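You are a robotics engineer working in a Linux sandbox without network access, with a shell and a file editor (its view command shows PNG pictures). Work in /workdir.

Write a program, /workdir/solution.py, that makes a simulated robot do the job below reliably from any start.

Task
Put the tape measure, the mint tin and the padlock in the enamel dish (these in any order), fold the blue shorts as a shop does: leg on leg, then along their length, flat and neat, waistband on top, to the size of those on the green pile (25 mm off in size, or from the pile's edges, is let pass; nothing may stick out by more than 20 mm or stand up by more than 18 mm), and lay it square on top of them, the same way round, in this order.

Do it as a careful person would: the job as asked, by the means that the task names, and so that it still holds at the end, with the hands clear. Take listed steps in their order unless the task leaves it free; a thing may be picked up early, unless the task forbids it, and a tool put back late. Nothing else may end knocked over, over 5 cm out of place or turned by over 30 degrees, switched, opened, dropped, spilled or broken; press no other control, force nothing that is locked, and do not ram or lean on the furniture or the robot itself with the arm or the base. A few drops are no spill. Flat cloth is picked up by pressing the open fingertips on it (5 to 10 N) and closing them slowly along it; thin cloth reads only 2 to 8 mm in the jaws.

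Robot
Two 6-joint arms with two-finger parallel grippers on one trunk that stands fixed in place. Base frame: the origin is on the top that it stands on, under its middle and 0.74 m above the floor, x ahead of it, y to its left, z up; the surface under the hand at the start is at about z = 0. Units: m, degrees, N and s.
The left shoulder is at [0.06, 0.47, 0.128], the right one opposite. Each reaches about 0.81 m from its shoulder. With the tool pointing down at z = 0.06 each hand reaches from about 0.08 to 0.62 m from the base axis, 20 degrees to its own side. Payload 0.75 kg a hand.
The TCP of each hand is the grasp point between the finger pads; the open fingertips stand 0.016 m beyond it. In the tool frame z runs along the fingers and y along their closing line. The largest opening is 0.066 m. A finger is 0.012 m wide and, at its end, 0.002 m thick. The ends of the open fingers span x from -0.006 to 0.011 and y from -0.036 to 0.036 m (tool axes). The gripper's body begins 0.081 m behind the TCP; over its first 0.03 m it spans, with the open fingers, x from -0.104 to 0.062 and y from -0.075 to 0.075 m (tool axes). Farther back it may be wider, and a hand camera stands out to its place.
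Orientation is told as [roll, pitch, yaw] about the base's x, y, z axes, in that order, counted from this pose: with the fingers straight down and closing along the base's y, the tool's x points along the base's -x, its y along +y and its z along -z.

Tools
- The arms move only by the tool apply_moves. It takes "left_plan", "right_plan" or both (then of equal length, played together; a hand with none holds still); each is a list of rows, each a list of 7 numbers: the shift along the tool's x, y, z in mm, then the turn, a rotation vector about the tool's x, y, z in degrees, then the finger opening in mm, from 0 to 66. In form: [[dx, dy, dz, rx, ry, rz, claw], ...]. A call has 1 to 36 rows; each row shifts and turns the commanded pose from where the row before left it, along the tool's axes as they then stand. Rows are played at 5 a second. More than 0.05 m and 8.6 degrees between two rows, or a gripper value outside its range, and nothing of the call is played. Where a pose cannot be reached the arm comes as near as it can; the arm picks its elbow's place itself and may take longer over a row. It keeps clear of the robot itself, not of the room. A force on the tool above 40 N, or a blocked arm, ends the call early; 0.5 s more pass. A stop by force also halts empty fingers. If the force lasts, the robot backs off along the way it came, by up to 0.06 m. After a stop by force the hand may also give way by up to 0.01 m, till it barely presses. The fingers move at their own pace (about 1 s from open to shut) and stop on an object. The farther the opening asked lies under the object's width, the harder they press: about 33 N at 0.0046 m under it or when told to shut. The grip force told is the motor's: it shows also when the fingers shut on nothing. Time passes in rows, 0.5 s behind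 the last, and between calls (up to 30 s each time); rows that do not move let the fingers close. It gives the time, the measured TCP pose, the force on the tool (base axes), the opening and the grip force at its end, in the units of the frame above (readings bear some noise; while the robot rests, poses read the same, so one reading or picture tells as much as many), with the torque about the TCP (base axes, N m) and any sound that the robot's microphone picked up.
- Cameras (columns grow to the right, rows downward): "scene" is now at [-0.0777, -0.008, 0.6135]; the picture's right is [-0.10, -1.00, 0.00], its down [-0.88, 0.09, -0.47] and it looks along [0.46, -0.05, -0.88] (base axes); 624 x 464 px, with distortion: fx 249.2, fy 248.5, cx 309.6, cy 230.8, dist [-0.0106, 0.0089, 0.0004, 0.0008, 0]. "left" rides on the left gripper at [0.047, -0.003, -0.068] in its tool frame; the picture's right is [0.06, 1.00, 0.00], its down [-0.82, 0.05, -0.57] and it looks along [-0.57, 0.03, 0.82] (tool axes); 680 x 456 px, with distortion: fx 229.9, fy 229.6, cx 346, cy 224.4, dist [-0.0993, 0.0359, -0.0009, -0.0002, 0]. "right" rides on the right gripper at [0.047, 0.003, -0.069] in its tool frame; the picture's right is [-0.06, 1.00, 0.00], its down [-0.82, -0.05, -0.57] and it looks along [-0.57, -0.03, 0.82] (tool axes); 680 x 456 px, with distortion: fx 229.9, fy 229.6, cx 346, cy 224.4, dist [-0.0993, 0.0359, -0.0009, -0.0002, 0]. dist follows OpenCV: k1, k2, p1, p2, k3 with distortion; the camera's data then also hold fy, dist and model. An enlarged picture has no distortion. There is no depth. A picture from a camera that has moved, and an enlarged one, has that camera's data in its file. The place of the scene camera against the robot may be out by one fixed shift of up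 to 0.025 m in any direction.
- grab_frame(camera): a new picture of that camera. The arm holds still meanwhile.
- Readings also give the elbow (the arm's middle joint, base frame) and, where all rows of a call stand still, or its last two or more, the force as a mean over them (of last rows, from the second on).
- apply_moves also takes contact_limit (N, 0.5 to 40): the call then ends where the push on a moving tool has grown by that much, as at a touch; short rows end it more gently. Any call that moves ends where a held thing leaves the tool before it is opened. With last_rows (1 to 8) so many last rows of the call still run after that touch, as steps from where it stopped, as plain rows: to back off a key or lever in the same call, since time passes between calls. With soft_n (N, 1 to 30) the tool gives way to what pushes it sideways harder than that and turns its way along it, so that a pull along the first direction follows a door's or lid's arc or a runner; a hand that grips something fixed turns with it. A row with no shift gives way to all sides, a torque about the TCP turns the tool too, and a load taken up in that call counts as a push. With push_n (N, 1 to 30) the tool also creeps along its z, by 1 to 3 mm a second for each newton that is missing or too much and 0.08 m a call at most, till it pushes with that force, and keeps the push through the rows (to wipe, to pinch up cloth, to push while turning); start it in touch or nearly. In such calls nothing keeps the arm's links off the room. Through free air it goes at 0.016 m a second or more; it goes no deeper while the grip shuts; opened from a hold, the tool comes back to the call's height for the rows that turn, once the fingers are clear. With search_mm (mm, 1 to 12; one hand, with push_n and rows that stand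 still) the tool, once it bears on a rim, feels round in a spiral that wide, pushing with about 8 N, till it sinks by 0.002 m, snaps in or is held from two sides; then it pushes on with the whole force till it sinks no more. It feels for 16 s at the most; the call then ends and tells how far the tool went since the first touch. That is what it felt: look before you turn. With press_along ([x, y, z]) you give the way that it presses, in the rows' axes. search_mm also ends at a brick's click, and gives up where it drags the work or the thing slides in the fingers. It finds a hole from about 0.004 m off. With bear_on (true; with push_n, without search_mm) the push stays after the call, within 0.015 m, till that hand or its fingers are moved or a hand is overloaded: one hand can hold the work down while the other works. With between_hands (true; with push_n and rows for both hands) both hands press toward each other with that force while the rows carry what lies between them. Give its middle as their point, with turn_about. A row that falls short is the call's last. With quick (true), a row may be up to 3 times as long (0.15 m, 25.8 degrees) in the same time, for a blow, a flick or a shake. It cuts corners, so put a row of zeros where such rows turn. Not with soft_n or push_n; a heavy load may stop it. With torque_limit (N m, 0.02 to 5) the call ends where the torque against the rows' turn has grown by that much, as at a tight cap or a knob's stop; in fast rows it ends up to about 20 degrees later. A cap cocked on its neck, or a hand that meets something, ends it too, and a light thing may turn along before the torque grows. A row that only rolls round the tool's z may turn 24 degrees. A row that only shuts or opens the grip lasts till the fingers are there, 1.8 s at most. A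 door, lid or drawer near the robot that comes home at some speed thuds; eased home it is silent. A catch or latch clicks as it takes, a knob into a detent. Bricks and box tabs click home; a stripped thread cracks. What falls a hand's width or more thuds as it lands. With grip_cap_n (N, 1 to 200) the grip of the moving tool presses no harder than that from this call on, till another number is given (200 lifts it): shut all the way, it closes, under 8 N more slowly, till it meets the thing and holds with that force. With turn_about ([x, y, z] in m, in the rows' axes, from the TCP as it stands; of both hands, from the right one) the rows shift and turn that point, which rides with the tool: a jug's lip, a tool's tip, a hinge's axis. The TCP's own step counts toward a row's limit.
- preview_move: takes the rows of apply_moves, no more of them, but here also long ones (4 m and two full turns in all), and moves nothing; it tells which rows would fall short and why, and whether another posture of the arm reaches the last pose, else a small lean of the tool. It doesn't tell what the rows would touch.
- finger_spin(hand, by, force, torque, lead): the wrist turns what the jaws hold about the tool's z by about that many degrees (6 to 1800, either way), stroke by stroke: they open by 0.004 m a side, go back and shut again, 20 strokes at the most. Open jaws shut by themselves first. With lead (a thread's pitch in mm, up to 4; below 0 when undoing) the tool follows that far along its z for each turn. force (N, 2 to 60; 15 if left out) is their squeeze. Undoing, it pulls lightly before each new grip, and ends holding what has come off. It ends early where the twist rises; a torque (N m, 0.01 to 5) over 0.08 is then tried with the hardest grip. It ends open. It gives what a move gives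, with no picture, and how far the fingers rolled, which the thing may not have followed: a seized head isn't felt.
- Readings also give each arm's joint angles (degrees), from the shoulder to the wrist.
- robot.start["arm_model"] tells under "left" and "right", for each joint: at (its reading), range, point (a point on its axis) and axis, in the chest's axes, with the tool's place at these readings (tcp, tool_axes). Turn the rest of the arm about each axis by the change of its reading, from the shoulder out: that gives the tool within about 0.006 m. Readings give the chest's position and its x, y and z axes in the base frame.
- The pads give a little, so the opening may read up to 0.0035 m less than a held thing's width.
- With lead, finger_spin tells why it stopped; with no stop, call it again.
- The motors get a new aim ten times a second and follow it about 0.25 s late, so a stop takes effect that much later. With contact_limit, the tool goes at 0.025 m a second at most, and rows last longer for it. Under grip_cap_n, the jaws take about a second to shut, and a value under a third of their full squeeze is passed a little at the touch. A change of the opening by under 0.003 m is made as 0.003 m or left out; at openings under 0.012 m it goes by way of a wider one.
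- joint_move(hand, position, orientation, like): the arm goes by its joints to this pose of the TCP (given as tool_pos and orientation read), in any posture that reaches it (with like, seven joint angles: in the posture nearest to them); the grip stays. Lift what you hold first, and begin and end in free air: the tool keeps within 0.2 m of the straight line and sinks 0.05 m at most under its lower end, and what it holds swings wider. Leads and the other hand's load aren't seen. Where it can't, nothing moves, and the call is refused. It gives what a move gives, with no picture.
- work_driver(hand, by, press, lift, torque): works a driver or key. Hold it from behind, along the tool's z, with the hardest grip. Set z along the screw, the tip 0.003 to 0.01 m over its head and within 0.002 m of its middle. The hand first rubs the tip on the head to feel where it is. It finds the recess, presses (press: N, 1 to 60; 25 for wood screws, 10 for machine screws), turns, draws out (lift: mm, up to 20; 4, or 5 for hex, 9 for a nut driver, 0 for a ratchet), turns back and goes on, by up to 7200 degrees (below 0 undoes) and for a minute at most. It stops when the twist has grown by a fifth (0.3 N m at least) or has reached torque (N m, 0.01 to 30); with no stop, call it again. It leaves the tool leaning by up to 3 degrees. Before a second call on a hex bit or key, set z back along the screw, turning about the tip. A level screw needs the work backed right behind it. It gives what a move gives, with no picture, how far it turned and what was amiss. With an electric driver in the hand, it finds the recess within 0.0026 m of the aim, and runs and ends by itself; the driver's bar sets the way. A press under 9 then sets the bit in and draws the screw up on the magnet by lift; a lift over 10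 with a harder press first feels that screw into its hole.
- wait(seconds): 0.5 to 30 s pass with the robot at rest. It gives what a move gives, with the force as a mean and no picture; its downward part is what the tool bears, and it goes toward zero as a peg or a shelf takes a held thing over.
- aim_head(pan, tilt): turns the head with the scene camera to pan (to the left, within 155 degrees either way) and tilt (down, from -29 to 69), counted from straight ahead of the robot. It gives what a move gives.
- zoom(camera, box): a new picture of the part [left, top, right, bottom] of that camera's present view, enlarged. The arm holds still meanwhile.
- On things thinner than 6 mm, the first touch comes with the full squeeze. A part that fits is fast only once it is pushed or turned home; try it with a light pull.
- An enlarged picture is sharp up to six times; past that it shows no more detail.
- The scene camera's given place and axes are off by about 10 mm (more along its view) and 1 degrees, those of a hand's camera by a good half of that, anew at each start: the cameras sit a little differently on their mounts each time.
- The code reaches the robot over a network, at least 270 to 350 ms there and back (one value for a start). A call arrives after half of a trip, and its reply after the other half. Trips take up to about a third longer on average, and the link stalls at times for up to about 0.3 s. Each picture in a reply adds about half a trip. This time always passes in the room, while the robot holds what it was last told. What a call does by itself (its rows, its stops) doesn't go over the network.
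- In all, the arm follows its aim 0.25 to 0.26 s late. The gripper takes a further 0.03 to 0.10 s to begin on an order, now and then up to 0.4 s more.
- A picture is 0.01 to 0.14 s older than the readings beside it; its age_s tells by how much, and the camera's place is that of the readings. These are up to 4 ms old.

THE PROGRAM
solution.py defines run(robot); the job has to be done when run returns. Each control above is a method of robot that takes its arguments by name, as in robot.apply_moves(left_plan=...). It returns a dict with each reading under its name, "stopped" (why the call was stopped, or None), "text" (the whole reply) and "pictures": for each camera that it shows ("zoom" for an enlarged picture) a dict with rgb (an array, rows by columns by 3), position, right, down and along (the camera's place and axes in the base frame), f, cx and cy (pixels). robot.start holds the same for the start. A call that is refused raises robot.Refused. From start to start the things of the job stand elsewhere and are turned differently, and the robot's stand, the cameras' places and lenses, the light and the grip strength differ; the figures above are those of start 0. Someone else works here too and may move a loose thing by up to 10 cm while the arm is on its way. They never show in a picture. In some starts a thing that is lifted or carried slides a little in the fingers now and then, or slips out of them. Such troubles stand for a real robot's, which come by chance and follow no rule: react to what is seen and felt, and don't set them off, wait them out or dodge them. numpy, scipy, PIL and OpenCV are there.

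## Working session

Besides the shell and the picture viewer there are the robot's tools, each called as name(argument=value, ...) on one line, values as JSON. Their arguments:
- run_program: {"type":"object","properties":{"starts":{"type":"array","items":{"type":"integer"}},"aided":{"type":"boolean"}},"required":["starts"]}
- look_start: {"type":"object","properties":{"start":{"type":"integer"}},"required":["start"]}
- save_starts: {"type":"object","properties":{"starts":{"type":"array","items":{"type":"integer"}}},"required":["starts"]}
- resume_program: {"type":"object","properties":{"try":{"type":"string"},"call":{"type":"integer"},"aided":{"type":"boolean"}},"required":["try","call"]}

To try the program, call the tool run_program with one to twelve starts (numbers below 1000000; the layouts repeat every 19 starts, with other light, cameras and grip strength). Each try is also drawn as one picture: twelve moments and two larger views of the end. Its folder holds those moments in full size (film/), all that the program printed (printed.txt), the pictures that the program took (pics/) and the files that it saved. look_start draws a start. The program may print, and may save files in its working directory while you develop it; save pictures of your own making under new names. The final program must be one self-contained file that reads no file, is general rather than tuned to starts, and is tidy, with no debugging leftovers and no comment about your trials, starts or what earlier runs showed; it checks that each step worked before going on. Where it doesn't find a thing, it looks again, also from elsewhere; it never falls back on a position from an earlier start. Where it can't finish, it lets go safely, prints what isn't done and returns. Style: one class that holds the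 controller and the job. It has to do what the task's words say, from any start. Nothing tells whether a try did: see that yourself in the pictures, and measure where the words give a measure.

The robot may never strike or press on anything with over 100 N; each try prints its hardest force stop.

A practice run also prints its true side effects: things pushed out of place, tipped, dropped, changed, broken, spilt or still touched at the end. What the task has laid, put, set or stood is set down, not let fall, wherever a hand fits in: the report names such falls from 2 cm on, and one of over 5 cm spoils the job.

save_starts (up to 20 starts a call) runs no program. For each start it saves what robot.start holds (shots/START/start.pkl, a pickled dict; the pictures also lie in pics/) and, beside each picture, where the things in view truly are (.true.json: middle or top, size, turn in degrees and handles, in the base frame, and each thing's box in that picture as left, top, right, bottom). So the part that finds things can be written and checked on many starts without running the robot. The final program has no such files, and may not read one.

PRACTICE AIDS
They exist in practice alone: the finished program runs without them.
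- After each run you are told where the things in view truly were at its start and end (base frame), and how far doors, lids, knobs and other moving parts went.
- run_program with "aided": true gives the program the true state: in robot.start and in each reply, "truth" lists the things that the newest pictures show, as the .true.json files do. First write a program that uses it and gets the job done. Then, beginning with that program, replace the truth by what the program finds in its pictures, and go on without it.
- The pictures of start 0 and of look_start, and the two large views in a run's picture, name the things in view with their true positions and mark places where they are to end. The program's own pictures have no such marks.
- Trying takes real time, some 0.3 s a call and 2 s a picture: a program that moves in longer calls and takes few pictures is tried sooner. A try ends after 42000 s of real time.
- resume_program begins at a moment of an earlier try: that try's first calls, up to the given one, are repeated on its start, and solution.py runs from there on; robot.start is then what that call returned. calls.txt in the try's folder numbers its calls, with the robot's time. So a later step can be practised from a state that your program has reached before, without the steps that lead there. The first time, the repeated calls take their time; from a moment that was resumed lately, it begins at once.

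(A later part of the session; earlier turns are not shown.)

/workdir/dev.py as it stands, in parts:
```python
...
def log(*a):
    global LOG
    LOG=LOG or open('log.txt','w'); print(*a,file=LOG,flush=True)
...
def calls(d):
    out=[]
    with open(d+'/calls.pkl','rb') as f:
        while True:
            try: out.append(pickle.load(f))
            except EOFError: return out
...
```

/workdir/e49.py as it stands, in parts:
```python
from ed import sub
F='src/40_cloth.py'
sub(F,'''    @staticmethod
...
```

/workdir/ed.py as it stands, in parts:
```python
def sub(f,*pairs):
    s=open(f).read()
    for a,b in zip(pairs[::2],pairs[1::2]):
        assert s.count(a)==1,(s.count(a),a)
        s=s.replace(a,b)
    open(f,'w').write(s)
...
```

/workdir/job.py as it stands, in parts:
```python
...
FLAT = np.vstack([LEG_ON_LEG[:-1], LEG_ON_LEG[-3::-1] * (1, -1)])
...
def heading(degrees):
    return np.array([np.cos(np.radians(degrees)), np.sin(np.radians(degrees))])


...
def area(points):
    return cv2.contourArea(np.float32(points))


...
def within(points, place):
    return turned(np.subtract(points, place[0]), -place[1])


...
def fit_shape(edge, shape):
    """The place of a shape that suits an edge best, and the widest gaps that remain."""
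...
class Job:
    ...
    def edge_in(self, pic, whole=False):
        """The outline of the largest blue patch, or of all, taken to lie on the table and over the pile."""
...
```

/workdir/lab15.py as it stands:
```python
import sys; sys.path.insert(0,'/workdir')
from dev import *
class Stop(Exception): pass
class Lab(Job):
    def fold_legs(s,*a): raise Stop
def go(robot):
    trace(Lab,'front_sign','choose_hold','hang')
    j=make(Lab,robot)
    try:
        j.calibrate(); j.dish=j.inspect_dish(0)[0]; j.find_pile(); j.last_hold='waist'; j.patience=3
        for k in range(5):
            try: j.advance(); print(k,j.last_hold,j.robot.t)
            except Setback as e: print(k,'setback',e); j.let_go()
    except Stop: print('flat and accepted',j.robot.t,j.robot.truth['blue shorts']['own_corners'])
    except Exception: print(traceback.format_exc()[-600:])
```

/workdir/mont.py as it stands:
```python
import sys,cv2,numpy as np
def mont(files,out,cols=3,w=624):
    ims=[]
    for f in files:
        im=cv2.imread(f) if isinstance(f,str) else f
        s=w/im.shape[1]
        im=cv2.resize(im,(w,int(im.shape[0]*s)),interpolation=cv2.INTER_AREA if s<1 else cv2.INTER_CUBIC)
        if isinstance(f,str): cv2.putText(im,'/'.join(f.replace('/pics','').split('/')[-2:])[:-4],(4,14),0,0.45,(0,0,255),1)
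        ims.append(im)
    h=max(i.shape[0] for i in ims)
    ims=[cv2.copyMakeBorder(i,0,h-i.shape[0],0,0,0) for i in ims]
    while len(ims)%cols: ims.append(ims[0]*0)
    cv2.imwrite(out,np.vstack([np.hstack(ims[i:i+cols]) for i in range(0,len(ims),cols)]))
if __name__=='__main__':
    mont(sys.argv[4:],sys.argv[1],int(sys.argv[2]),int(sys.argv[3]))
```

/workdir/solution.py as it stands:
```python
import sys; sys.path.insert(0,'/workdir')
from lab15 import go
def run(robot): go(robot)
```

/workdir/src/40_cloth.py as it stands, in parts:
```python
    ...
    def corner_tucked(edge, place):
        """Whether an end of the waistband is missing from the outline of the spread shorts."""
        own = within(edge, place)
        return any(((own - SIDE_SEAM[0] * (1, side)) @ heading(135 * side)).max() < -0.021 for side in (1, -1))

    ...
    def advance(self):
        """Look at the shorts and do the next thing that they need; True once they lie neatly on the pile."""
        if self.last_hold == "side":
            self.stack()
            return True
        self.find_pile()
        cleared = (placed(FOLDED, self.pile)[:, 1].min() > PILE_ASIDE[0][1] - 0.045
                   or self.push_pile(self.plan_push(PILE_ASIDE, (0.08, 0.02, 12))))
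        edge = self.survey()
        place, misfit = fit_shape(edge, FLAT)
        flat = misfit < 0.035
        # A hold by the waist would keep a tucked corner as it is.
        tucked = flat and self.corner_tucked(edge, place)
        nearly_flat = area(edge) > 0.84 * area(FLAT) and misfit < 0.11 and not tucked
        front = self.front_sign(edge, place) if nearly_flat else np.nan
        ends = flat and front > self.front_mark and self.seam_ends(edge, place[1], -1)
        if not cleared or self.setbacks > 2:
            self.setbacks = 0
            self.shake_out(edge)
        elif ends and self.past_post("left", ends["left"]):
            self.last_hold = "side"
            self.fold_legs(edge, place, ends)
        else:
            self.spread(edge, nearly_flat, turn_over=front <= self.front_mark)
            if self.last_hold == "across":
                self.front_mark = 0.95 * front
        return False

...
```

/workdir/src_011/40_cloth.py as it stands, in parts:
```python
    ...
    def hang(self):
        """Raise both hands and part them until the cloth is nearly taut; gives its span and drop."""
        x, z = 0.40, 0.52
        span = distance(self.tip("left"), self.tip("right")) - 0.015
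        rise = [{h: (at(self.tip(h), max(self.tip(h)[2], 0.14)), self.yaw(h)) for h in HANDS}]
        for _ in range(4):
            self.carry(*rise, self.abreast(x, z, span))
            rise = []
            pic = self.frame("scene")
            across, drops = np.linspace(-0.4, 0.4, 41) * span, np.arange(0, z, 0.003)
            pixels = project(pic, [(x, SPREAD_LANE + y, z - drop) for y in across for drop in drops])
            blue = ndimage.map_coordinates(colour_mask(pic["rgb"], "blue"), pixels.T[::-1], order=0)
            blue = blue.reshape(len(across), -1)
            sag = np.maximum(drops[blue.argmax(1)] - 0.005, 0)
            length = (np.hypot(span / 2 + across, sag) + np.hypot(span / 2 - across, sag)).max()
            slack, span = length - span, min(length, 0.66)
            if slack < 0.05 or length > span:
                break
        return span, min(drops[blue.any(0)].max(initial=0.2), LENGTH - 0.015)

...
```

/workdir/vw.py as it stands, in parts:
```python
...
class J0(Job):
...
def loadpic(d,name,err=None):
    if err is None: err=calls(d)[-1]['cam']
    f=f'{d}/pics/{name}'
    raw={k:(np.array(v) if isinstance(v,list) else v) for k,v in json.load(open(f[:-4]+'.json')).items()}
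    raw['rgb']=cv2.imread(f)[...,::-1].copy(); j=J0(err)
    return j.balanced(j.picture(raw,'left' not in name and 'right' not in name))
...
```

```bash
cd /workdir; export OMP_NUM_THREADS=1; cp solution_059.py solution.py; cmp solution.py runs/059_start246/solution.py && echo restored; cut -c1-210 runs/060_start220/log.txt | tail -125; ls runs/060_start220/pics | grep png | tr '\n' ' '; grep -rl "line pairs" shots start0 runs/*/printed.txt 2>/dev/null | head
```

```text
restored
#13 sight_fingertip 224_zoom.png ([[0.492, -0.192, 0.012], [0.521, 0.351, 0.016], [0.073, 0.251, 0.018], [0.097, -0.069, 0.032]], [0.034, 0.099, 0.007], 0.91, 0.036)
#14 sight_fingertip 225_zoom.png ([[0.492, -0.192, 0.012], [0.521, 0.351, 0.016], [0.073, 0.251, 0.018], [0.097, -0.069, 0.032]], [0.034, 0.099, 0.008], 0.91, 0.036)
#15 365.7|93 calibrate l p=[0.396 0.256 0.144] e=[-4.  6. -6.] F=[-2.8, 1.7, -1.1] w=0.0 
#15 365.7|93 calibrate r p=[ 0.4   -0.253  0.153] e=[-0. -3.  3.] F=[-3.6, -2.4, -0.4] w=0.0 
#16 sight_fingertip 227_zoom.png ([[0.492, -0.192, 0.012], [0.521, 0.351, 0.016], [0.073, 0.251, 0.018], [0.097, -0.069, 0.032]], [0.034, 0.099, 0.007], 0.91, 0.036)
#17 sight_fingertip 228_zoom.png ([[0.492, -0.192, 0.012], [0.521, 0.351, 0.016], [0.073, 0.251, 0.018], [0.097, -0.069, 0.032]], [0.034, 0.099, 0.008], 0.91, 0.036)
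#18 368.5|106 park l p=[0.398 0.256 0.145] e=[-3.  6. -5.] F=[-3.6, 2.2, -0.6] w=36.0 
#18 368.5|106 park r p=[ 0.401 -0.253  0.154] e=[ 1. -3.  4.] F=[-4.1, -1.4, -0.6] w=36.0 
#21 calibrate 233_scene.png ([[0.492, -0.192, 0.012], [0.521, 0.351, 0.016], [0.073, 0.251, 0.018], [0.097, -0.069, 0.032]], [0.034, 0.099, 0.008], 0.91, 0.036)
#22 locate 234_zoom.png ([[0.492, -0.192, 0.012], [0.521, 0.351, 0.016], [0.073, 0.251, 0.018], [0.097, -0.069, 0.032]], [0.034, 0.099, 0.008], 0.91, 0.036)
#23 locate 235_zoom.png ([[0.492, -0.192, 0.012], [0.521, 0.351, 0.016], [0.073, 0.251, 0.018], [0.097, -0.069, 0.032]], [0.034, 0.099, 0.008], 0.91, 0.036)
#24 inspect_dish 236_zoom.png ([[0.492, -0.192, 0.012], [0.521, 0.351, 0.016], [0.073, 0.251, 0.018], [0.097, -0.069, 0.032]], [0.034, 0.099, 0.008], 0.91, 0.036)
#25 find_pile 237_zoom.png ([[0.492, -0.192, 0.012], [0.521, 0.351, 0.016], [0.073, 0.251, 0.018], [0.097, -0.069, 0.032]], [0.034, 0.099, 0.008], 0.91, 0.036)
#26 find_pile 238_zoom.png ([[0.492, -0.192, 0.012], [0.521, 0.351, 0.016], [0.073, 0.251, 0.018], [0.097, -0.069, 0.032]], [0.034, 0.099, 0.008], 0.91, 0.036)
#27 survey 239_scene.png ([[0.492, -0.192, 0.012], [0.521, 0.351, 0.016], [0.073, 0.251, 0.018], [0.097, -0.069, 0.032]], [0.034, 0.099, 0.008], 0.91, 0.036)
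#28 survey 240_zoom.png ([[0.492, -0.192, 0.012], [0.521, 0.351, 0.016], [0.073, 0.251, 0.018], [0.097, -0.069, 0.032]], [0.034, 0.099, 0.008], 0.91, 0.036)
  > choose_hold [] ('legs', {'left': Grip(point=array([0.5025, 0.3339]), yaw=-94.7867742362865, opening=54, side=0, least=0.0003), 'right': Grip(point=array([ 0.4601, -0.1725]), yaw=85.2132257637135, opening=54
#29 380.7|160 pinch l p=[0.5   0.336 0.023] e=[-1.  1. -3.] F=[-0.2, -0.5, 0.3] w=52.3 
#29 380.7|160 pinch r p=[ 0.459 -0.174  0.022] e=[ 0. -1. -4.] F=[0.9, 1.0, 1.6] w=54.0 
#30 386.9|202 pinch l p=[0.5   0.335 0.018] e=[-0.  0. -8.] F=[0.4, -0.6, 8.8] w=6.7 
#30 386.9|202 pinch r p=[ 0.461 -0.173  0.018] e=[ 2.  1. -8.] F=[2.0, 2.0, 8.1] w=6.5 
#31 390.5|223 carry l p=[0.394 0.298 0.529] e=[ 4. -2. -2.] F=[0.9, -0.6, -0.3] w=6.2 
#31 390.5|223 carry r p=[ 0.393 -0.217  0.524] e=[ 3.  5. -6.] F=[-3.2, -0.8, -7.0] w=3.8 
#32 392.8|236 carry l p=[0.393 0.317 0.527] e=[ 3. 16. -4.] F=[2.6, -2.7, 5.1] w=6.2 
#32 392.8|236 carry r p=[ 0.396 -0.236  0.518] e=[  6. -14. -12.] F=[2.9, 3.7, 5.0] w=3.8 
#33 hang 245_scene.png ([[0.415, -0.246, 0.495], [0.403, 0.334, 0.525], [0.369, 0.191, 0.092], [0.362, -0.141, 0.118]], [0.383, 0.033, 0.068], 0.15, 0.537)
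  > hang [] 0.465
#34 399.3|275 carry l p=[0.136 0.304 0.036] e=[1. 4. 5.] F=[0.2, -0.6, 1.2] w=6.2 
#34 399.3|275 carry r p=[ 0.14  -0.223  0.031] e=[ 5. -3. -0.] F=[1.9, 3.4, 1.3] w=3.8 
#35 401.3|286 park l p=[0.133 0.306 0.128] e=[-2.  6. -2.] F=[1.3, 0.1, -0.9] w=36.2 
#35 401.3|286 park r p=[ 0.137 -0.228  0.123] e=[ 2. -8. -7.] F=[0.5, -0.6, -1.2] w=35.8 
#38 find_pile 250_zoom.png ([[0.155, -0.25, 0.01], [0.125, 0.327, 0.036], [0.506, 0.213, 0.012], [0.469, -0.109, 0.001]], [0.518, 0.055, 0.002], 0.67, 0.045)
#39 survey 251_scene.png ([[0.155, -0.25, 0.01], [0.125, 0.327, 0.036], [0.506, 0.213, 0.012], [0.469, -0.109, 0.001]], [0.518, 0.055, 0.002], 0.67, 0.045)
#40 survey 252_zoom.png ([[0.155, -0.25, 0.01], [0.125, 0.327, 0.036], [0.506, 0.213, 0.012], [0.469, -0.109, 0.001]], [0.518, 0.055, 0.002], 0.67, 0.045)
#41 stitching_along 253_zoom.png ([[0.155, -0.25, 0.01], [0.125, 0.327, 0.036], [0.506, 0.213, 0.012], [0.469, -0.109, 0.001]], [0.518, 0.055, 0.002], 0.67, 0.045)
#42 stitching_along 254_zoom.png ([[0.155, -0.25, 0.01], [0.125, 0.327, 0.036], [0.506, 0.213, 0.012], [0.469, -0.109, 0.001]], [0.518, 0.055, 0.002], 0.67, 0.045)
#43 stitching_along 255_zoom.png ([[0.155, -0.25, 0.01], [0.125, 0.327, 0.036], [0.506, 0.213, 0.012], [0.469, -0.109, 0.001]], [0.518, 0.055, 0.002], 0.67, 0.045)
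#44 stitching_along 256_zoom.png ([[0.155, -0.25, 0.01], [0.125, 0.327, 0.036], [0.506, 0.213, 0.012], [0.469, -0.109, 0.001]], [0.518, 0.055, 0.002], 0.67, 0.045)
  > choose_hold [] ('waist', {'left': Grip(point=array([0.4922, 0.2224]), yaw=-92.87597522751174, opening=54, side=0, least=0.0003), 'right': Grip(point=array([ 0.4761, -0.0981]), yaw=87.12402477248827, opening
#45 415.5|305 pinch l p=[0.489 0.224 0.018] e=[-1.  0. -2.] F=[0.3, -0.3, 5.5] w=54.5 
#45 415.5|305 pinch r p=[ 0.474 -0.101  0.017] e=[-1. -1. -3.] F=[-0.3, -0.1, 8.6] w=53.3 
#46 421.8|353 pinch l p=[0.489 0.221 0.018] e=[-2. -2. -2.] F=[-1.8, 0.1, 7.6] w=6.2 
#46 421.8|353 pinch r p=[ 0.473 -0.098  0.018] e=[-2.  1. -2.] F=[-0.4, -0.6, 7.2] w=6.7 
#47 425.3|376 carry l p=[0.391 0.2   0.523] e=[  1. -10.  -7.] F=[-2.0, -0.3, -7.9] w=5.5 
#47 425.3|376 carry r p=[ 0.395 -0.118  0.511] e=[  5.  13. -17.] F=[0.4, 3.6, -4.4] w=6.0 
#48 427.7|389 carry l p=[0.388 0.2   0.517] e=[ -2.  -9. -13.] F=[2.7, -8.2, 2.2] w=5.5 
#48 427.7|389 carry r p=[ 0.388 -0.122  0.512] e=[ -3.   9. -16.] F=[3.7, 10.6, 4.9] w=4.6 
#49 hang 261_scene.png ([[0.382, -0.17, 0.11], [0.385, 0.242, 0.096], [0.39, 0.19, 0.524], [0.403, -0.12, 0.494]], [0.414, 0.037, 0.519], 0.14, 0.538)
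  > hang [] 0.465
#50 433.0|417 carry l p=[0.693 0.249 0.072] e=[-13.   2. -12.] F=[-8.1, 0.6, -1.7] w=5.3 
#50 433.0|417 carry r p=[ 0.691 -0.078  0.065] e=[-12.  -7. -14.] F=[-7.6, -1.1, -0.1] w=4.6 
#51 436.4|439 carry l p=[0.314 0.262 0.194] e=[-6. 12. -2.] F=[2.3, -11.8, -0.5] w=5.5 
#51 436.4|439 carry r p=[ 0.311 -0.081  0.186] e=[ -9. -11. -10.] F=[3.0, 15.9, 0.6] w=4.1 
#52 438.5|453 carry l p=[0.149 0.26  0.049] e=[-3.  2.  8.] F=[0.6, -9.1, 1.3] w=5.5 
#52 438.5|453 carry r p=[ 0.149 -0.083  0.049] e=[-3. -5.  8.] F=[-0.7, 10.1, 2.0] w=4.1 
#53 439.7|460 settle l p=[0.15  0.261 0.023] e=[-5.  4.  7.] F=[-0.7, -5.4, 3.5] w=5.5 
#53 439.7|460 settle r p=[ 0.154 -0.08   0.024] e=[-1. -6.  8.] F=[1.8, 6.4, 4.2] w=4.1 
#54 441.9|475 stroke_out l p=[0.151 0.259 0.023] e=[-4.  3.  7.] F=[1.1, 0.1, -0.4] w=15.6 
#54 441.9|475 stroke_out r p=[ 0.154 -0.084  0.019] e=[ -1. -10.   3.] F=[0.0, 2.9, 3.0] w=16.1 
#55 443.5|486 settle l p=[0.108 0.279 0.018] e=[-2. 11.  1.] F=[2.2, -2.1, -0.4] w=15.6 
#55 443.5|486 settle r p=[ 0.109 -0.094  0.019] e=[  3. -13.  -2.] F=[1.9, 4.2, 1.3] w=16.3 
#56 445.0|494 lay_flat l p=[0.106 0.236 0.084] e=[-3. 17. -3.] F=[0.6, 1.4, -0.9] w=15.6 
#57 446.4|502 park l p=[0.106 0.233 0.125] e=[-3. 14. -5.] F=[1.4, 0.0, -2.1] w=15.6 
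#57 446.4|502 park r p=[ 0.107 -0.098  0.12 ] e=[  1. -17. -10.] F=[0.1, -0.8, -1.4] w=16.1 
#60 find_pile 273_zoom.png ([[0.482, -0.22, 0.012], [0.525, 0.33, 0.01], [0.133, 0.239, 0.016], [0.126, -0.098, 0.005]], [0.162, 0.08, 0.009], 0.82, 0.039)
#61 survey 274_scene.png ([[0.482, -0.22, 0.012], [0.525, 0.33, 0.01], [0.133, 0.239, 0.016], [0.126, -0.098, 0.005]], [0.162, 0.08, 0.009], 0.82, 0.039)
#62 survey 275_zoom.png ([[0.482, -0.22, 0.012], [0.525, 0.33, 0.01], [0.133, 0.239, 0.016], [0.126, -0.098, 0.005]], [0.162, 0.08, 0.009], 0.82, 0.039)
  > choose_hold [] ('legs', {'left': Grip(point=array([0.5061, 0.3087]), yaw=-94.65418556635746, opening=54, side=0, least=0.0003), 'right': Grip(point=array([ 0.4655, -0.1901]), yaw=85.34581443364256, opening=
#63 458.1|516 pinch l p=[0.502 0.311 0.023] e=[-2.  2. -3.] F=[0.5, -0.3, 1.2] w=54.0 
#63 458.1|516 pinch r p=[ 0.463 -0.193  0.022] e=[-0. -2. -3.] F=[0.7, 0.7, 1.2] w=53.8 
#64 464.3|559 pinch l p=[0.503 0.309 0.018] e=[-1. -0. -8.] F=[-0.4, 0.1, 8.0] w=7.2 
#64 464.3|559 pinch r p=[ 0.465 -0.191  0.018] e=[ 1. -0. -8.] F=[1.9, 0.8, 9.2] w=5.0 
#65 467.8|578 carry l p=[0.392 0.297 0.526] e=[ 2.  0. -6.] F=[-3.2, 1.1, -6.4] w=2.9 
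#65 467.8|578 carry r p=[ 0.394 -0.217  0.524] e=[ 4.  2. -6.] F=[-3.7, -2.1, -6.8] w=4.3 
#66 470.2|588 carry l p=[0.39  0.318 0.524] e=[ 0. 21. -7.] F=[3.3, -3.5, 4.4] w=2.9 
#66 470.2|588 carry r p=[ 0.393 -0.235  0.519] e=[  3. -17. -11.] F=[3.3, 4.4, 5.7] w=4.3 
#67 hang 280_scene.png ([[0.418, -0.245, 0.5], [0.399, 0.331, 0.52], [0.374, 0.201, 0.102], [0.365, -0.129, 0.113]], [0.38, 0.042, 0.066], 0.14, 0.533)
  > hang [] 0.465
#68 476.6|625 carry l p=[0.135 0.304 0.034] e=[-0.  4.  3.] F=[0.4, -0.1, 1.1] w=2.6 
#68 476.6|625 carry r p=[ 0.137 -0.224  0.032] e=[ 2. -3.  1.] F=[2.1, 3.5, -0.5] w=4.6 
#69 478.6|636 park l p=[0.131 0.307 0.125] e=[-4.  7. -5.] F=[-1.1, 0.8, -1.9] w=35.8 
#69 478.6|636 park r p=[ 0.135 -0.228  0.124] e=[-0. -8. -6.] F=[0.5, 0.3, -2.3] w=35.5 
#72 find_pile 285_zoom.png ([[0.159, -0.25, 0.017], [0.118, 0.328, 0.027], [0.491, 0.221, 0.006], [0.464, -0.111, 0.013]], [0.477, 0.065, 0.001], 0.66, 0.038)
#73 survey 286_scene.png ([[0.159, -0.25, 0.017], [0.118, 0.328, 0.027], [0.491, 0.221, 0.006], [0.464, -0.111, 0.013]], [0.477, 0.065, 0.001], 0.66, 0.038)
#74 survey 287_zoom.png ([[0.159, -0.25, 0.017], [0.118, 0.328, 0.027], [0.491, 0.221, 0.006], [0.464, -0.111, 0.013]], [0.477, 0.065, 0.001], 0.66, 0.038)
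#75 stitching_along 288_zoom.png ([[0.159, -0.25, 0.017], [0.118, 0.328, 0.027], [0.491, 0.221, 0.006], [0.464, -0.111, 0.013]], [0.477, 0.065, 0.001], 0.66, 0.038)
#76 stitching_along 289_zoom.png ([[0.159, -0.25, 0.017], [0.118, 0.328, 0.027], [0.491, 0.221, 0.006], [0.464, -0.111, 0.013]], [0.477, 0.065, 0.001], 0.66, 0.038)
#77 stitching_along 290_zoom.png ([[0.159, -0.25, 0.017], [0.118, 0.328, 0.027], [0.491, 0.221, 0.006], [0.464, -0.111, 0.013]], [0.477, 0.065, 0.001], 0.66, 0.038)
#78 stitching_along 291_zoom.png ([[0.159, -0.25, 0.017], [0.118, 0.328, 0.027], [0.491, 0.221, 0.006], [0.464, -0.111, 0.013]], [0.477, 0.065, 0.001], 0.66, 0.038)
  > choose_hold [] ('waist', {'left': Grip(point=array([0.4805, 0.2324]), yaw=-92.0883202565582, opening=54, side=0, least=0.0003), 'right': Grip(point=array([ 0.4678, -0.1138]), yaw=87.9116797434418, opening=5
#79 493.0|658 pinch l p=[0.479 0.235 0.018] e=[-0.  1. -2.] F=[0.4, -0.5, 6.5] w=54.5 
#79 493.0|658 pinch r p=[ 0.468 -0.116  0.02 ] e=[ 2. -1. -0.] F=[1.3, 0.9, 9.2] w=51.6 
#80 495.6|680 pinch l p=[0.478 0.232 0.018] e=[-0. -2. -2.] F=[-1.5, 0.0, 8.9] w=5.8 
#80 495.6|680 pinch r p=[ 0.468 -0.116  0.019] e=[ 2. -1. -1.] F=[-0.4, -1.2, 10.6] w=8.2 
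#81 499.1|705 carry l p=[0.393 0.217 0.522] e=[ 3. -5. -8.] F=[1.0, -0.7, -1.6] w=4.1 
#81 499.1|705 carry r p=[ 0.394 -0.14   0.52 ] e=[ 4.  4. -9.] F=[-2.1, -1.8, -7.4] w=3.4 
#82 501.7|717 carry l p=[0.389 0.222 0.516] e=[ -1.   0. -14.] F=[2.9, -8.3, 5.1] w=4.1 
#82 501.7|717 carry r p=[ 0.388 -0.144  0.513] e=[ -2.   0. -15.] F=[3.2, 8.4, 4.8] w=3.4 
#83 hang 296_scene.png ([[0.387, -0.131, 0.121], [0.448, 0.252, 0.117], [0.393, 0.203, 0.522], [0.392, -0.11, 0.489]], [0.417, 0.06, 0.483], 0.12, 0.538)
  > hang [] 0.43
#84 507.0|749 carry l p=[0.694 0.266 0.07 ] e=[-12.  -1. -13.] F=[-8.0, 0.9, -0.7] w=4.1 
#84 507.0|749 carry r p=[ 0.692 -0.097  0.063] e=[-10.  -5. -16.] F=[-8.7, -3.2, -0.9] w=3.1 
#85 510.4|772 carry l p=[0.313 0.274 0.192] e=[-7.  4. -4.] F=[2.9, -13.9, -1.7] w=3.8 
#85 510.4|772 carry r p=[ 0.31  -0.093  0.185] e=[-11.  -3. -11.] F=[3.2, 16.8, 0.5] w=3.1 
#86 512.5|785 carry l p=[0.15  0.274 0.049] e=[-2.  2.  8.] F=[0.6, -13.3, 0.4] w=3.8 
#86 512.5|785 carry r p=[ 0.15  -0.095  0.048] e=[-2. -4.  7.] F=[0.3, 14.0, 2.0] w=3.1 
#87 513.8|794 settle l p=[0.152 0.273 0.023] e=[-2.  4.  7.] F=[0.2, -8.0, 4.7] w=3.8 
#87 513.8|794 settle r p=[ 0.151 -0.092  0.028] e=[-3. -5. 11.] F=[-0.1, 6.7, 12.9] w=3.1 
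#88 515.0|802 stroke_out l p=[0.15  0.282 0.019] e=[-4. 12.  3.] F=[-0.3, -1.9, 1.1] w=15.8 
#88 515.0|802 stroke_out r p=[ 0.15  -0.099  0.02 ] e=[ -4. -12.   3.] F=[-1.6, 2.0, 8.0] w=15.8 
#89 516.9|813 settle l p=[0.107 0.285 0.022] e=[-2. 14.  1.] F=[0.6, -2.6, -1.0] w=16.1 
#89 516.9|813 settle r p=[ 0.115 -0.106  0.02 ] e=[  6. -14.  -1.] F=[3.1, 4.1, 5.5] w=16.3 
#90 518.3|820 lay_flat l p=[0.106 0.241 0.088] e=[-3. 20. -3.] F=[0.3, 3.7, -1.1] w=15.8 
#91 519.8|826 park l p=[0.106 0.24  0.124] e=[-3. 18. -6.] F=[1.5, 1.2, -0.8] w=15.8 
#91 519.8|826 park r p=[ 0.11  -0.113  0.116] e=[  1. -21. -13.] F=[-0.3, -0.7, -1.3] w=16.1 
#94 find_pile 307_zoom.png ([[0.475, -0.219, 0.001], [0.508, 0.348, 0.012], [0.131, 0.242, 0.008], [0.136, -0.077, 0.006]], [0.16, 0.086, 0.006], 0.82, 0.031)
#95 survey 308_scene.png ([[0.475, -0.219, 0.001], [0.508, 0.348, 0.012], [0.131, 0.242, 0.008], [0.136, -0.077, 0.006]], [0.16, 0.086, 0.006], 0.82, 0.031)
#96 survey 309_zoom.png ([[0.475, -0.219, 0.001], [0.508, 0.348, 0.012], [0.131, 0.242, 0.008], [0.136, -0.077, 0.006]], [0.16, 0.086, 0.006], 0.82, 0.031)
  > choose_hold [] ('legs', False)
#97 531.1|835 pinch l p=[0.221 0.256 0.028] e=[0. 1. 0.] F=[0.5, 0.8, 0.6] w=54.5 
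#98 534.9|855 pinch l p=[0.221 0.254 0.018] e=[  0.  -1. -10.] F=[-0.1, 1.2, 7.9] w=1.7 
#99 537.1|867 carry l p=[0.22  0.253 0.311] e=[-3. -0. -5.] F=[-1.8, 1.0, -4.2] w=1.7 
#100 538.1|870 park r p=[ 0.3   -0.52   0.293] e=[ 1.  0. -7.] F=[0.8, 0.9, -0.3] w=16.1 
#102 547.0|911 let_go l p=[0.202 0.031 0.056] e=[2. 1. 1.] F=[0.7, 0.0, 1.3] w=1.4 
#103 548.8|920 park l p=[0.199 0.033 0.114] e=[ -1.   3. -16.] F=[0.3, -0.5, -2.1] w=35.5 
213_scene.png 215_zoom.png 216_zoom.png 218_zoom.png 219_zoom.png 221_zoom.png 222_zoom.png 224_zoom.png 225_zoom.png 227_zoom.png 228_zoom.png 233_scene.png 234_zoom.png 235_zoom.png 236_zoom.png 237_zoom.png 238_zoom.png 239_scene.png 240_zoom.png 245_scene.png 250_zoom.png 251_scene.png 252_zoom.png 253_zoom.png 254_zoom.png 255_zoom.png 256_zoom.png 261_scene.png 273_zoom.png 274_scene.png 275_zoom.png 280_scene.png 285_zoom.png 286_scene.png 287_zoom.png 288_zoom.png 289_zoom.png 290_zoom.png 291_zoom.png 296_scene.png 307_zoom.png 308_scene.png 309_zoom.png 
```

View /workdir/runs/060_start220/film.png

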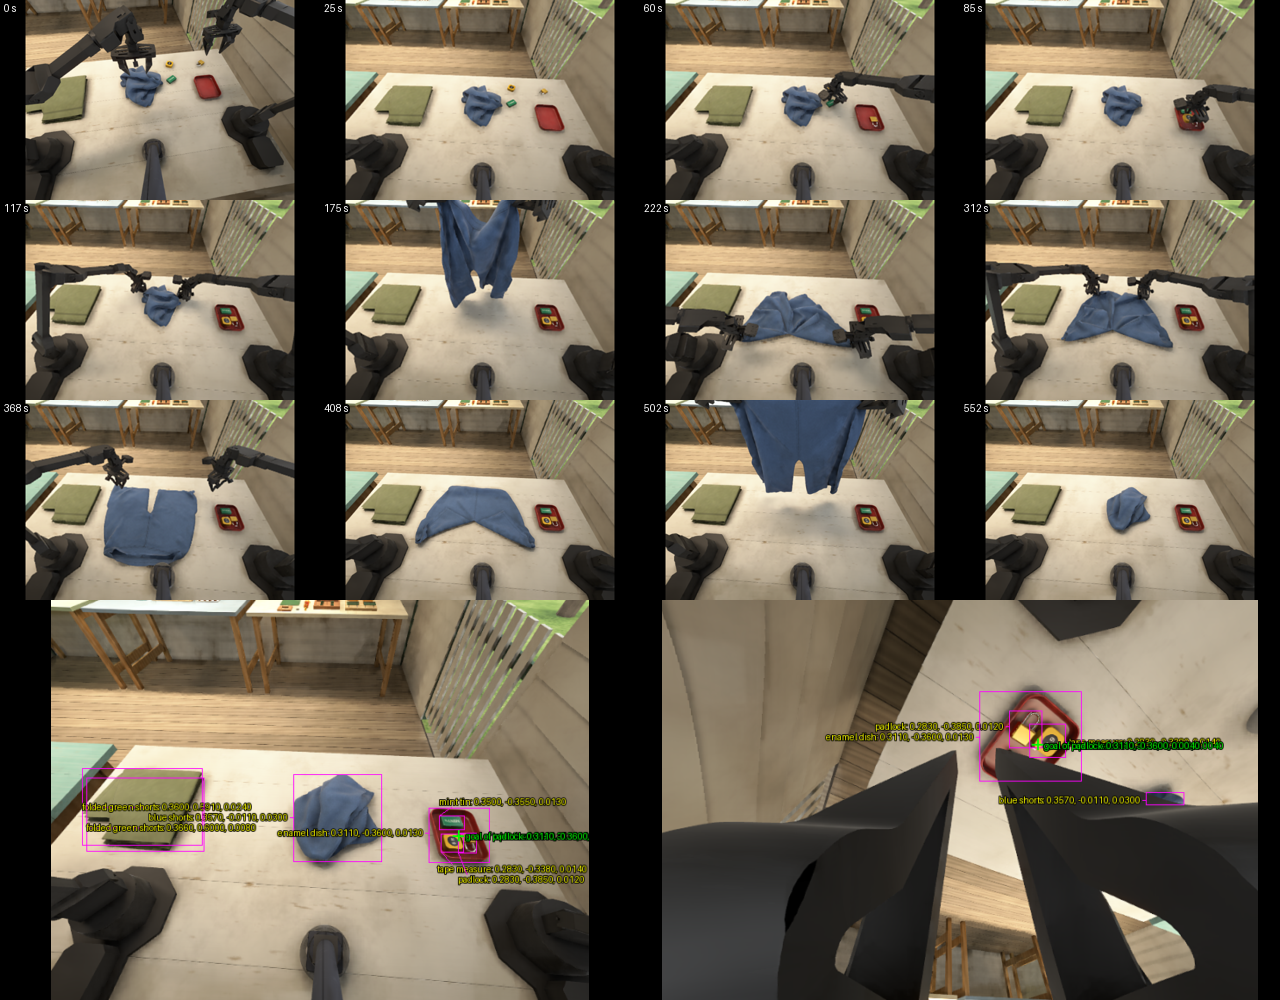

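```bash
cd /workdir; export OMP_NUM_THREADS=1; P=runs/060_start220/pics; python3 mont.py v/a.png 3 620 $P/240_zoom.png $P/252_zoom.png $P/275_zoom.png $P/287_zoom.png $P/309_zoom.png runs/045_start213/pics/157_zoom.png; python3 - <<'E'
from vw import *
d='runs/060_start220'; C=calls(d)
for n in (28,62,96):
    c=[c for c in C if c['n']==n][0]; j=J0(c['cam']); vars(j).update(c['state']); e=j.edge_in(loadpic(d,c['pic'],c['cam'])); place,mis=fit_shape(e,FLAT); own=within(e,place)
    print(n,round(area(e)/area(FLAT),3),round(mis,3),[round(1000*np.max((own-c)@heading(w))) for c,w in (((0,.187),135),((0,-.187),-135))])
E
```

```text
28 0.9 0.03 [-24, -39]
62 0.815 0.056 [-28, -36]
96 0.814 0.064 [-31, -40]
```

View /workdir/v/a.png

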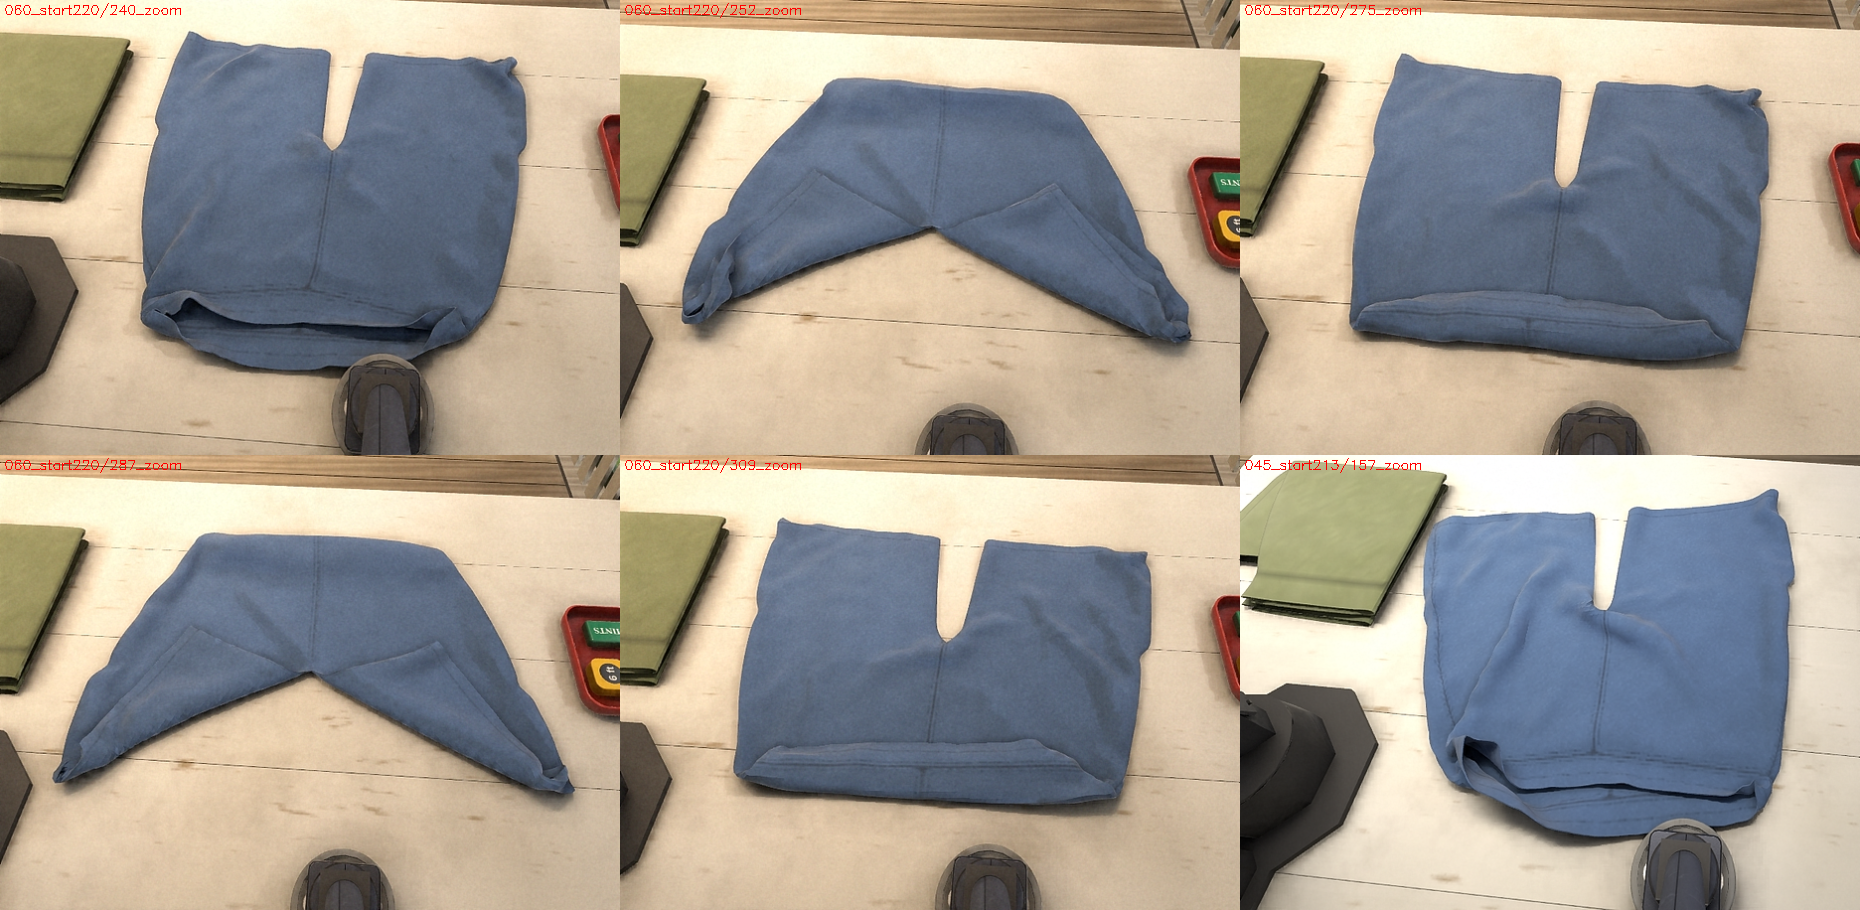

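```bash
cd /workdir; export OMP_NUM_THREADS=1; python3 - <<'E'
from ed import sub
sub('src/40_cloth.py','''        flat = misfit < 0.035
        # A hold by the waist would keep a tucked corner as it is.
        tucked = flat and self.corner_tucked(edge, place)
        nearly_flat = area(edge) > 0.84 * area(FLAT) and misfit < 0.11 and not tucked
''','''        flat = misfit < 0.035 and not self.corner_tucked(edge, place)
        nearly_flat = area(edge) > 0.84 * area(FLAT) and misfit < 0.11
''')
sub('lab15.py','range(5)','range(4)')
E
sh build.sh
cat > solution.py <<'E'
import sys; sys.path.insert(0,'/workdir')
from lab15 import go
def run(robot): go(robot)
E
python3 -c "import solution"
```

```text
(no output)
```

resume_program(try="045_start220", call=174, aided=true)

```text
start 220: the program ran to its end; ended at 529 s after 90 calls; force stops 0; side effects: line pairs was pushed out of place; picture: runs/061_start220/film.png
truly, at the start (base frame, m): tape measure middle [0.53, -0.176, 0.01], turned -29.0 degrees; pocket dish top [0.31, -0.36, 0.004], turned 90.0 degrees; mint tin middle [0.398, -0.163, 0.009], turned 122.0 degrees; padlock middle [0.507, -0.384, 0.008], turned 34.0 degrees; blue shorts middle [0.385, 0.028, 0.029], its own corners (two of the hem, then the upper outer ends) [[0.414, -0.062, 0.008], [0.484, 0.031, 0.001], [0.333, 0.085, 0.002], [0.359, -0.067, 0.005]], the middle of its top edge [0.274, -0.003, 0.002], 20% lying open; enamel dish middle [0.31, -0.36, 0.013], turned 90.0 degrees
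truly, at the end (base frame, m): tape measure middle [0.283, -0.338, 0.014], turned 0.0 degrees; pocket dish top [0.311, -0.36, 0.004], turned 90.0 degrees; mint tin middle [0.35, -0.355, 0.013], turned 91.0 degrees; padlock middle [0.283, -0.385, 0.012], turned 93.0 degrees; blue shorts middle [0.243, -0.01, 0.012], its own corners (two of the hem, then the upper outer ends) [[0.452, -0.181, 0.002], [0.118, 0.324, 0.016], [0.36, -0.006, 0.022], [0.135, -0.226, 0.008]], the middle of its top edge [0.28, -0.144, 0.009], 52% lying open; folded green shorts middle [0.36, 0.591, 0.024], turned 91.0 degrees; folded green shorts middle [0.366, 0.6, 0.008], turned 89.0 degrees; enamel dish middle [0.311, -0.36, 0.013], turned 90.0 degrees
0 legs 404.7
1 setback the cloth slipped
2 any 492.9
3 any 529.0
```

```bash
cd /workdir; export OMP_NUM_THREADS=1; cp solution_059.py solution.py; grep -v "sight_finger\|calibrate\|stitching_along\|park" runs/061_start220/log.txt | cut -c1-230 | sed -n 5,60p; ls runs/061_start220/pics | grep png | tr '\n' ' '; python3 - <<'E'
from vw import *
from mont import mont
d='runs/061_start220'; L=open(d+'/log.txt').read()
import re
fs=[d+'/pics/'+m for m in re.findall(r'(?:survey (\d+_zoom.png))',L)]+[d+'/pics/'+m for m in re.findall(r'(?:hang (\d+_scene.png))',L)]
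mont(sorted(fs),'v/a.png',4,470)
E
```

```text
#26 find_pile 238_zoom.png ([[0.492, -0.192, 0.012], [0.521, 0.351, 0.016], [0.073, 0.251, 0.018], [0.097, -0.069, 0.032]], [0.034, 0.099, 0.008], 0.91, 0.036)
#27 survey 239_scene.png ([[0.492, -0.192, 0.012], [0.521, 0.351, 0.016], [0.073, 0.251, 0.018], [0.097, -0.069, 0.032]], [0.034, 0.099, 0.008], 0.91, 0.036)
#28 survey 240_zoom.png ([[0.492, -0.192, 0.012], [0.521, 0.351, 0.016], [0.073, 0.251, 0.018], [0.097, -0.069, 0.032]], [0.034, 0.099, 0.008], 0.91, 0.036)
#29 front_sign 241_zoom.png ([[0.492, -0.192, 0.012], [0.521, 0.351, 0.016], [0.073, 0.251, 0.018], [0.097, -0.069, 0.032]], [0.034, 0.099, 0.008], 0.91, 0.036)
  > front_sign [] 0.024769543670117855
  > choose_hold [] ('legs', {'left': Grip(point=array([0.5038, 0.3323]), yaw=-94.90909175511528, opening=54, side=0, least=0.0003), 'right': Grip(point=array([ 0.4605, -0.1711]), yaw=85.09090824488473, opening=54, side=0, least=0.
#30 381.7|123 pinch l p=[0.501 0.334 0.022] e=[-1.  1. -3.] F=[0.8, -0.1, 1.7] w=52.3 
#30 381.7|123 pinch r p=[ 0.459 -0.173  0.023] e=[ 0. -1. -3.] F=[0.2, 0.6, 1.7] w=54.0 
#31 384.7|142 pinch l p=[0.502 0.333 0.018] e=[-0.  0. -8.] F=[-0.8, -0.4, 9.4] w=6.7 
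#31 384.7|142 pinch r p=[ 0.461 -0.172  0.018] e=[ 2.  0. -8.] F=[0.0, 0.8, 10.1] w=4.1 
#32 388.2|162 carry l p=[0.394 0.298 0.53 ] e=[ 4. -1. -2.] F=[-2.8, 1.5, -6.1] w=6.0 
#32 388.2|162 carry r p=[ 0.394 -0.216  0.524] e=[ 4.  5. -6.] F=[-3.7, -1.2, -7.3] w=3.8 
#33 390.4|173 carry l p=[0.393 0.316 0.528] e=[ 3. 17. -3.] F=[3.6, -2.8, 4.8] w=6.0 
#33 390.4|173 carry r p=[ 0.396 -0.234  0.518] e=[  6. -14. -12.] F=[3.0, 4.2, 5.4] w=3.8 
#34 hang 246_scene.png ([[0.415, -0.249, 0.496], [0.404, 0.335, 0.527], [0.388, 0.192, 0.092], [0.358, -0.134, 0.127]], [0.393, 0.033, 0.069], 0.15, 0.537)
  > hang [] 0.455
#35 396.7|209 carry l p=[0.136 0.304 0.038] e=[1. 4. 6.] F=[0.2, -0.4, 1.0] w=6.0 
#35 396.7|209 carry r p=[ 0.139 -0.224  0.032] e=[ 4. -4.  1.] F=[2.7, 3.9, -0.5] w=3.8 
#39 find_pile 251_zoom.png ([[0.148, -0.251, 0.011], [0.122, 0.338, 0.023], [0.509, 0.202, 0.01], [0.461, -0.119, 0.008]], [0.507, 0.046, 0.001], 0.66, 0.047)
#40 survey 252_scene.png ([[0.148, -0.251, 0.011], [0.122, 0.338, 0.023], [0.509, 0.202, 0.01], [0.461, -0.119, 0.008]], [0.507, 0.046, 0.001], 0.66, 0.047)
#41 survey 253_zoom.png ([[0.148, -0.251, 0.011], [0.122, 0.338, 0.023], [0.509, 0.202, 0.01], [0.461, -0.119, 0.008]], [0.507, 0.046, 0.001], 0.66, 0.047)
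  > choose_hold [] ('waist', {'left': Grip(point=array([0.4965, 0.2166]), yaw=-95.39176454644485, opening=54, side=0, least=0.0003), 'right': Grip(point=array([ 0.4645, -0.1231]), yaw=84.60823545355515, opening=54, side=0, least=0
#46 412.9|239 pinch l p=[0.494 0.218 0.018] e=[-1.  0. -2.] F=[0.2, 0.2, 6.2] w=54.2 
#46 412.9|239 pinch r p=[ 0.463 -0.126  0.019] e=[-0. -2. -1.] F=[1.4, 0.4, 5.6] w=53.8 
#47 419.1|275 pinch l p=[0.492 0.215 0.018] e=[-3. -3. -2.] F=[-2.9, 1.9, 8.6] w=8.2 
#47 419.1|275 pinch r p=[ 0.464 -0.126  0.018] e=[ 1. -1. -2.] F=[-1.4, -0.9, 9.0] w=5.5 
#48 422.6|295 carry l p=[0.392 0.214 0.524] e=[ 2. -6. -6.] F=[-2.4, 1.5, -7.2] w=6.7 
#48 422.6|295 carry r p=[ 0.392 -0.136  0.521] e=[ 2.  5. -7.] F=[-4.0, -2.2, -6.4] w=5.3 
#49 425.0|310 carry l p=[0.388 0.219 0.52 ] e=[ -2.  -0. -10.] F=[3.4, -7.8, 5.0] w=6.7 
#49 425.0|310 carry r p=[ 0.389 -0.141  0.513] e=[ -2.  -0. -16.] F=[3.3, 7.6, 5.3] w=5.3 
#50 hang 262_scene.png ([[0.417, -0.177, 0.128], [0.36, 0.266, 0.1], [0.402, 0.199, 0.515], [0.386, -0.128, 0.513]], [0.42, 0.044, 0.49], 0.12, 0.529)
  > hang [] 0.445
#51 430.1|342 carry l p=[0.696 0.263 0.07 ] e=[-12.  -2. -14.] F=[-7.7, 0.8, -2.5] w=6.5 
#51 430.1|342 carry r p=[ 0.694 -0.094  0.064] e=[-11.  -5. -15.] F=[-8.4, -2.8, -0.8] w=4.6 
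#52 432.2|354 carry l p=[0.6   0.29  0.041] e=[ 280.   22. -155.] F=[-5.0, 2.1, 0.0] w=0.0 stopped in row 7 (left hand): the held thing left the tool; the commanded pose is now the measured one
#52 432.2|354 carry r p=[ 0.601 -0.117  0.035] e=[ 281.  -30. -161.] F=[-6.1, -4.6, 0.0] w=4.6 stopped in row 7 (left hand): the held thing left the tool; the commanded pose is now the measured one
#55 445.8|432 let_go r p=[ 0.254 -0.04   0.102] e=[  4.  -0. -11.] F=[1.9, 5.1, -0.8] w=4.1 
#56 447.1|442 let_go r p=[ 0.208 -0.049  0.056] e=[ 8.  1. -0.] F=[0.2, 0.8, 0.9] w=4.1 
#59 find_pile 272_zoom.png ([[0.491, -0.071, 0.005], [0.348, -0.046, 0.001], [0.347, 0.108, 0.026], [0.207, -0.045, 0.013]], [0.324, 0.063, 0.049], 0.22, 0.08)
#60 survey 273_scene.png ([[0.491, -0.071, 0.005], [0.348, -0.046, 0.001], [0.347, 0.108, 0.026], [0.207, -0.045, 0.013]], [0.324, 0.063, 0.049], 0.22, 0.08)
#61 survey 274_zoom.png ([[0.491, -0.071, 0.005], [0.348, -0.046, 0.001], [0.347, 0.108, 0.026], [0.207, -0.045, 0.013]], [0.324, 0.063, 0.049], 0.22, 0.08)
  > choose_hold [] ('any', {'left': Grip(point=array([ 0.497, -0.048]), yaw=-177.09157126199, opening=54, side=0, least=0.0003), 'right': Grip(point=array([ 0.2293, -0.0616]), yaw=2.908428738009998, opening=54, side=0, least=0.000
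#62 457.9|470 pinch l p=[ 0.5   -0.031  0.021] e=[ 2.  5. -0.] F=[-5.9, 4.6, 7.3] w=52.8 
#62 457.9|470 pinch r p=[ 0.221 -0.062  0.026] e=[-4.  2.  1.] F=[-1.0, 0.1, 5.9] w=53.5 
#63 460.1|501 pinch l p=[ 0.494 -0.038  0.021] e=[-4. -3. -0.] F=[-1.1, -0.1, 6.4] w=0.0 
#64 462.4|531 pinch r p=[ 0.224 -0.062  0.026] e=[-2.  2.  0.] F=[-1.5, -0.1, 7.5] w=4.3 
#65 465.4|563 pinch l p=[ 0.497 -0.032  0.022] e=[5. 6. 0.] F=[-4.2, 5.4, 5.1] w=66.0 
#66 467.6|585 pinch l p=[ 0.49  -0.04   0.021] e=[-2. -2. -0.] F=[-3.4, 1.8, 6.6] w=1.9 
#67 472.4|625 carry l p=[0.391 0.174 0.525] e=[ 0. -5. -5.] F=[-2.9, 2.9, -6.8] w=1.9 
#67 472.4|625 carry r p=[ 0.391 -0.098  0.515] e=[  1.   4. -12.] F=[-3.5, -3.1, -7.1] w=4.1 
#68 474.9|644 carry l p=[0.389 0.195 0.52 ] e=[-1. 15. -9.] F=[2.9, -4.2, 4.5] w=1.9 
#68 474.9|644 carry r p=[ 0.39  -0.117  0.507] e=[  0. -15. -20.] F=[2.8, 4.5, 4.2] w=4.1 
#69 478.4|663 carry l p=[0.385 0.226 0.518] e=[ -5.  26. -12.] F=[1.5, -3.7, -0.2] w=1.9 
#69 478.4|663 carry r p=[ 0.389 -0.146  0.507] e=[ -2. -24. -21.] F=[1.7, 5.5, 1.8] w=4.1 
#70 hang 284_scene.png ([[0.435, 0.186, 0.285], [0.429, 0.151, 0.053], [0.346, -0.071, 0.19], [0.403, -0.131, 0.47]], [0.349, -0.08, 0.35], 0.15, 0.519)
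  > hang [] 0.465
213_scene.png 215_zoom.png 216_zoom.png 218_zoom.png 219_zoom.png 221_zoom.png 222_zoom.png 224_zoom.png 225_zoom.png 227_zoom.png 228_zoom.png 233_scene.png 234_zoom.png 235_zoom.png 236_zoom.png 237_zoom.png 238_zoom.png 239_scene.png 240_zoom.png 241_zoom.png 246_scene.png 251_zoom.png 252_scene.png 253_zoom.png 254_zoom.png 255_zoom.png 256_zoom.png 257_zoom.png 262_scene.png 272_zoom.png 273_scene.png 274_zoom.png 284_scene.png 289_zoom.png 290_scene.png 291_zoom.png 292_zoom.png 293_zoom.png 294_zoom.png 295_zoom.png 300_scene.png 
```

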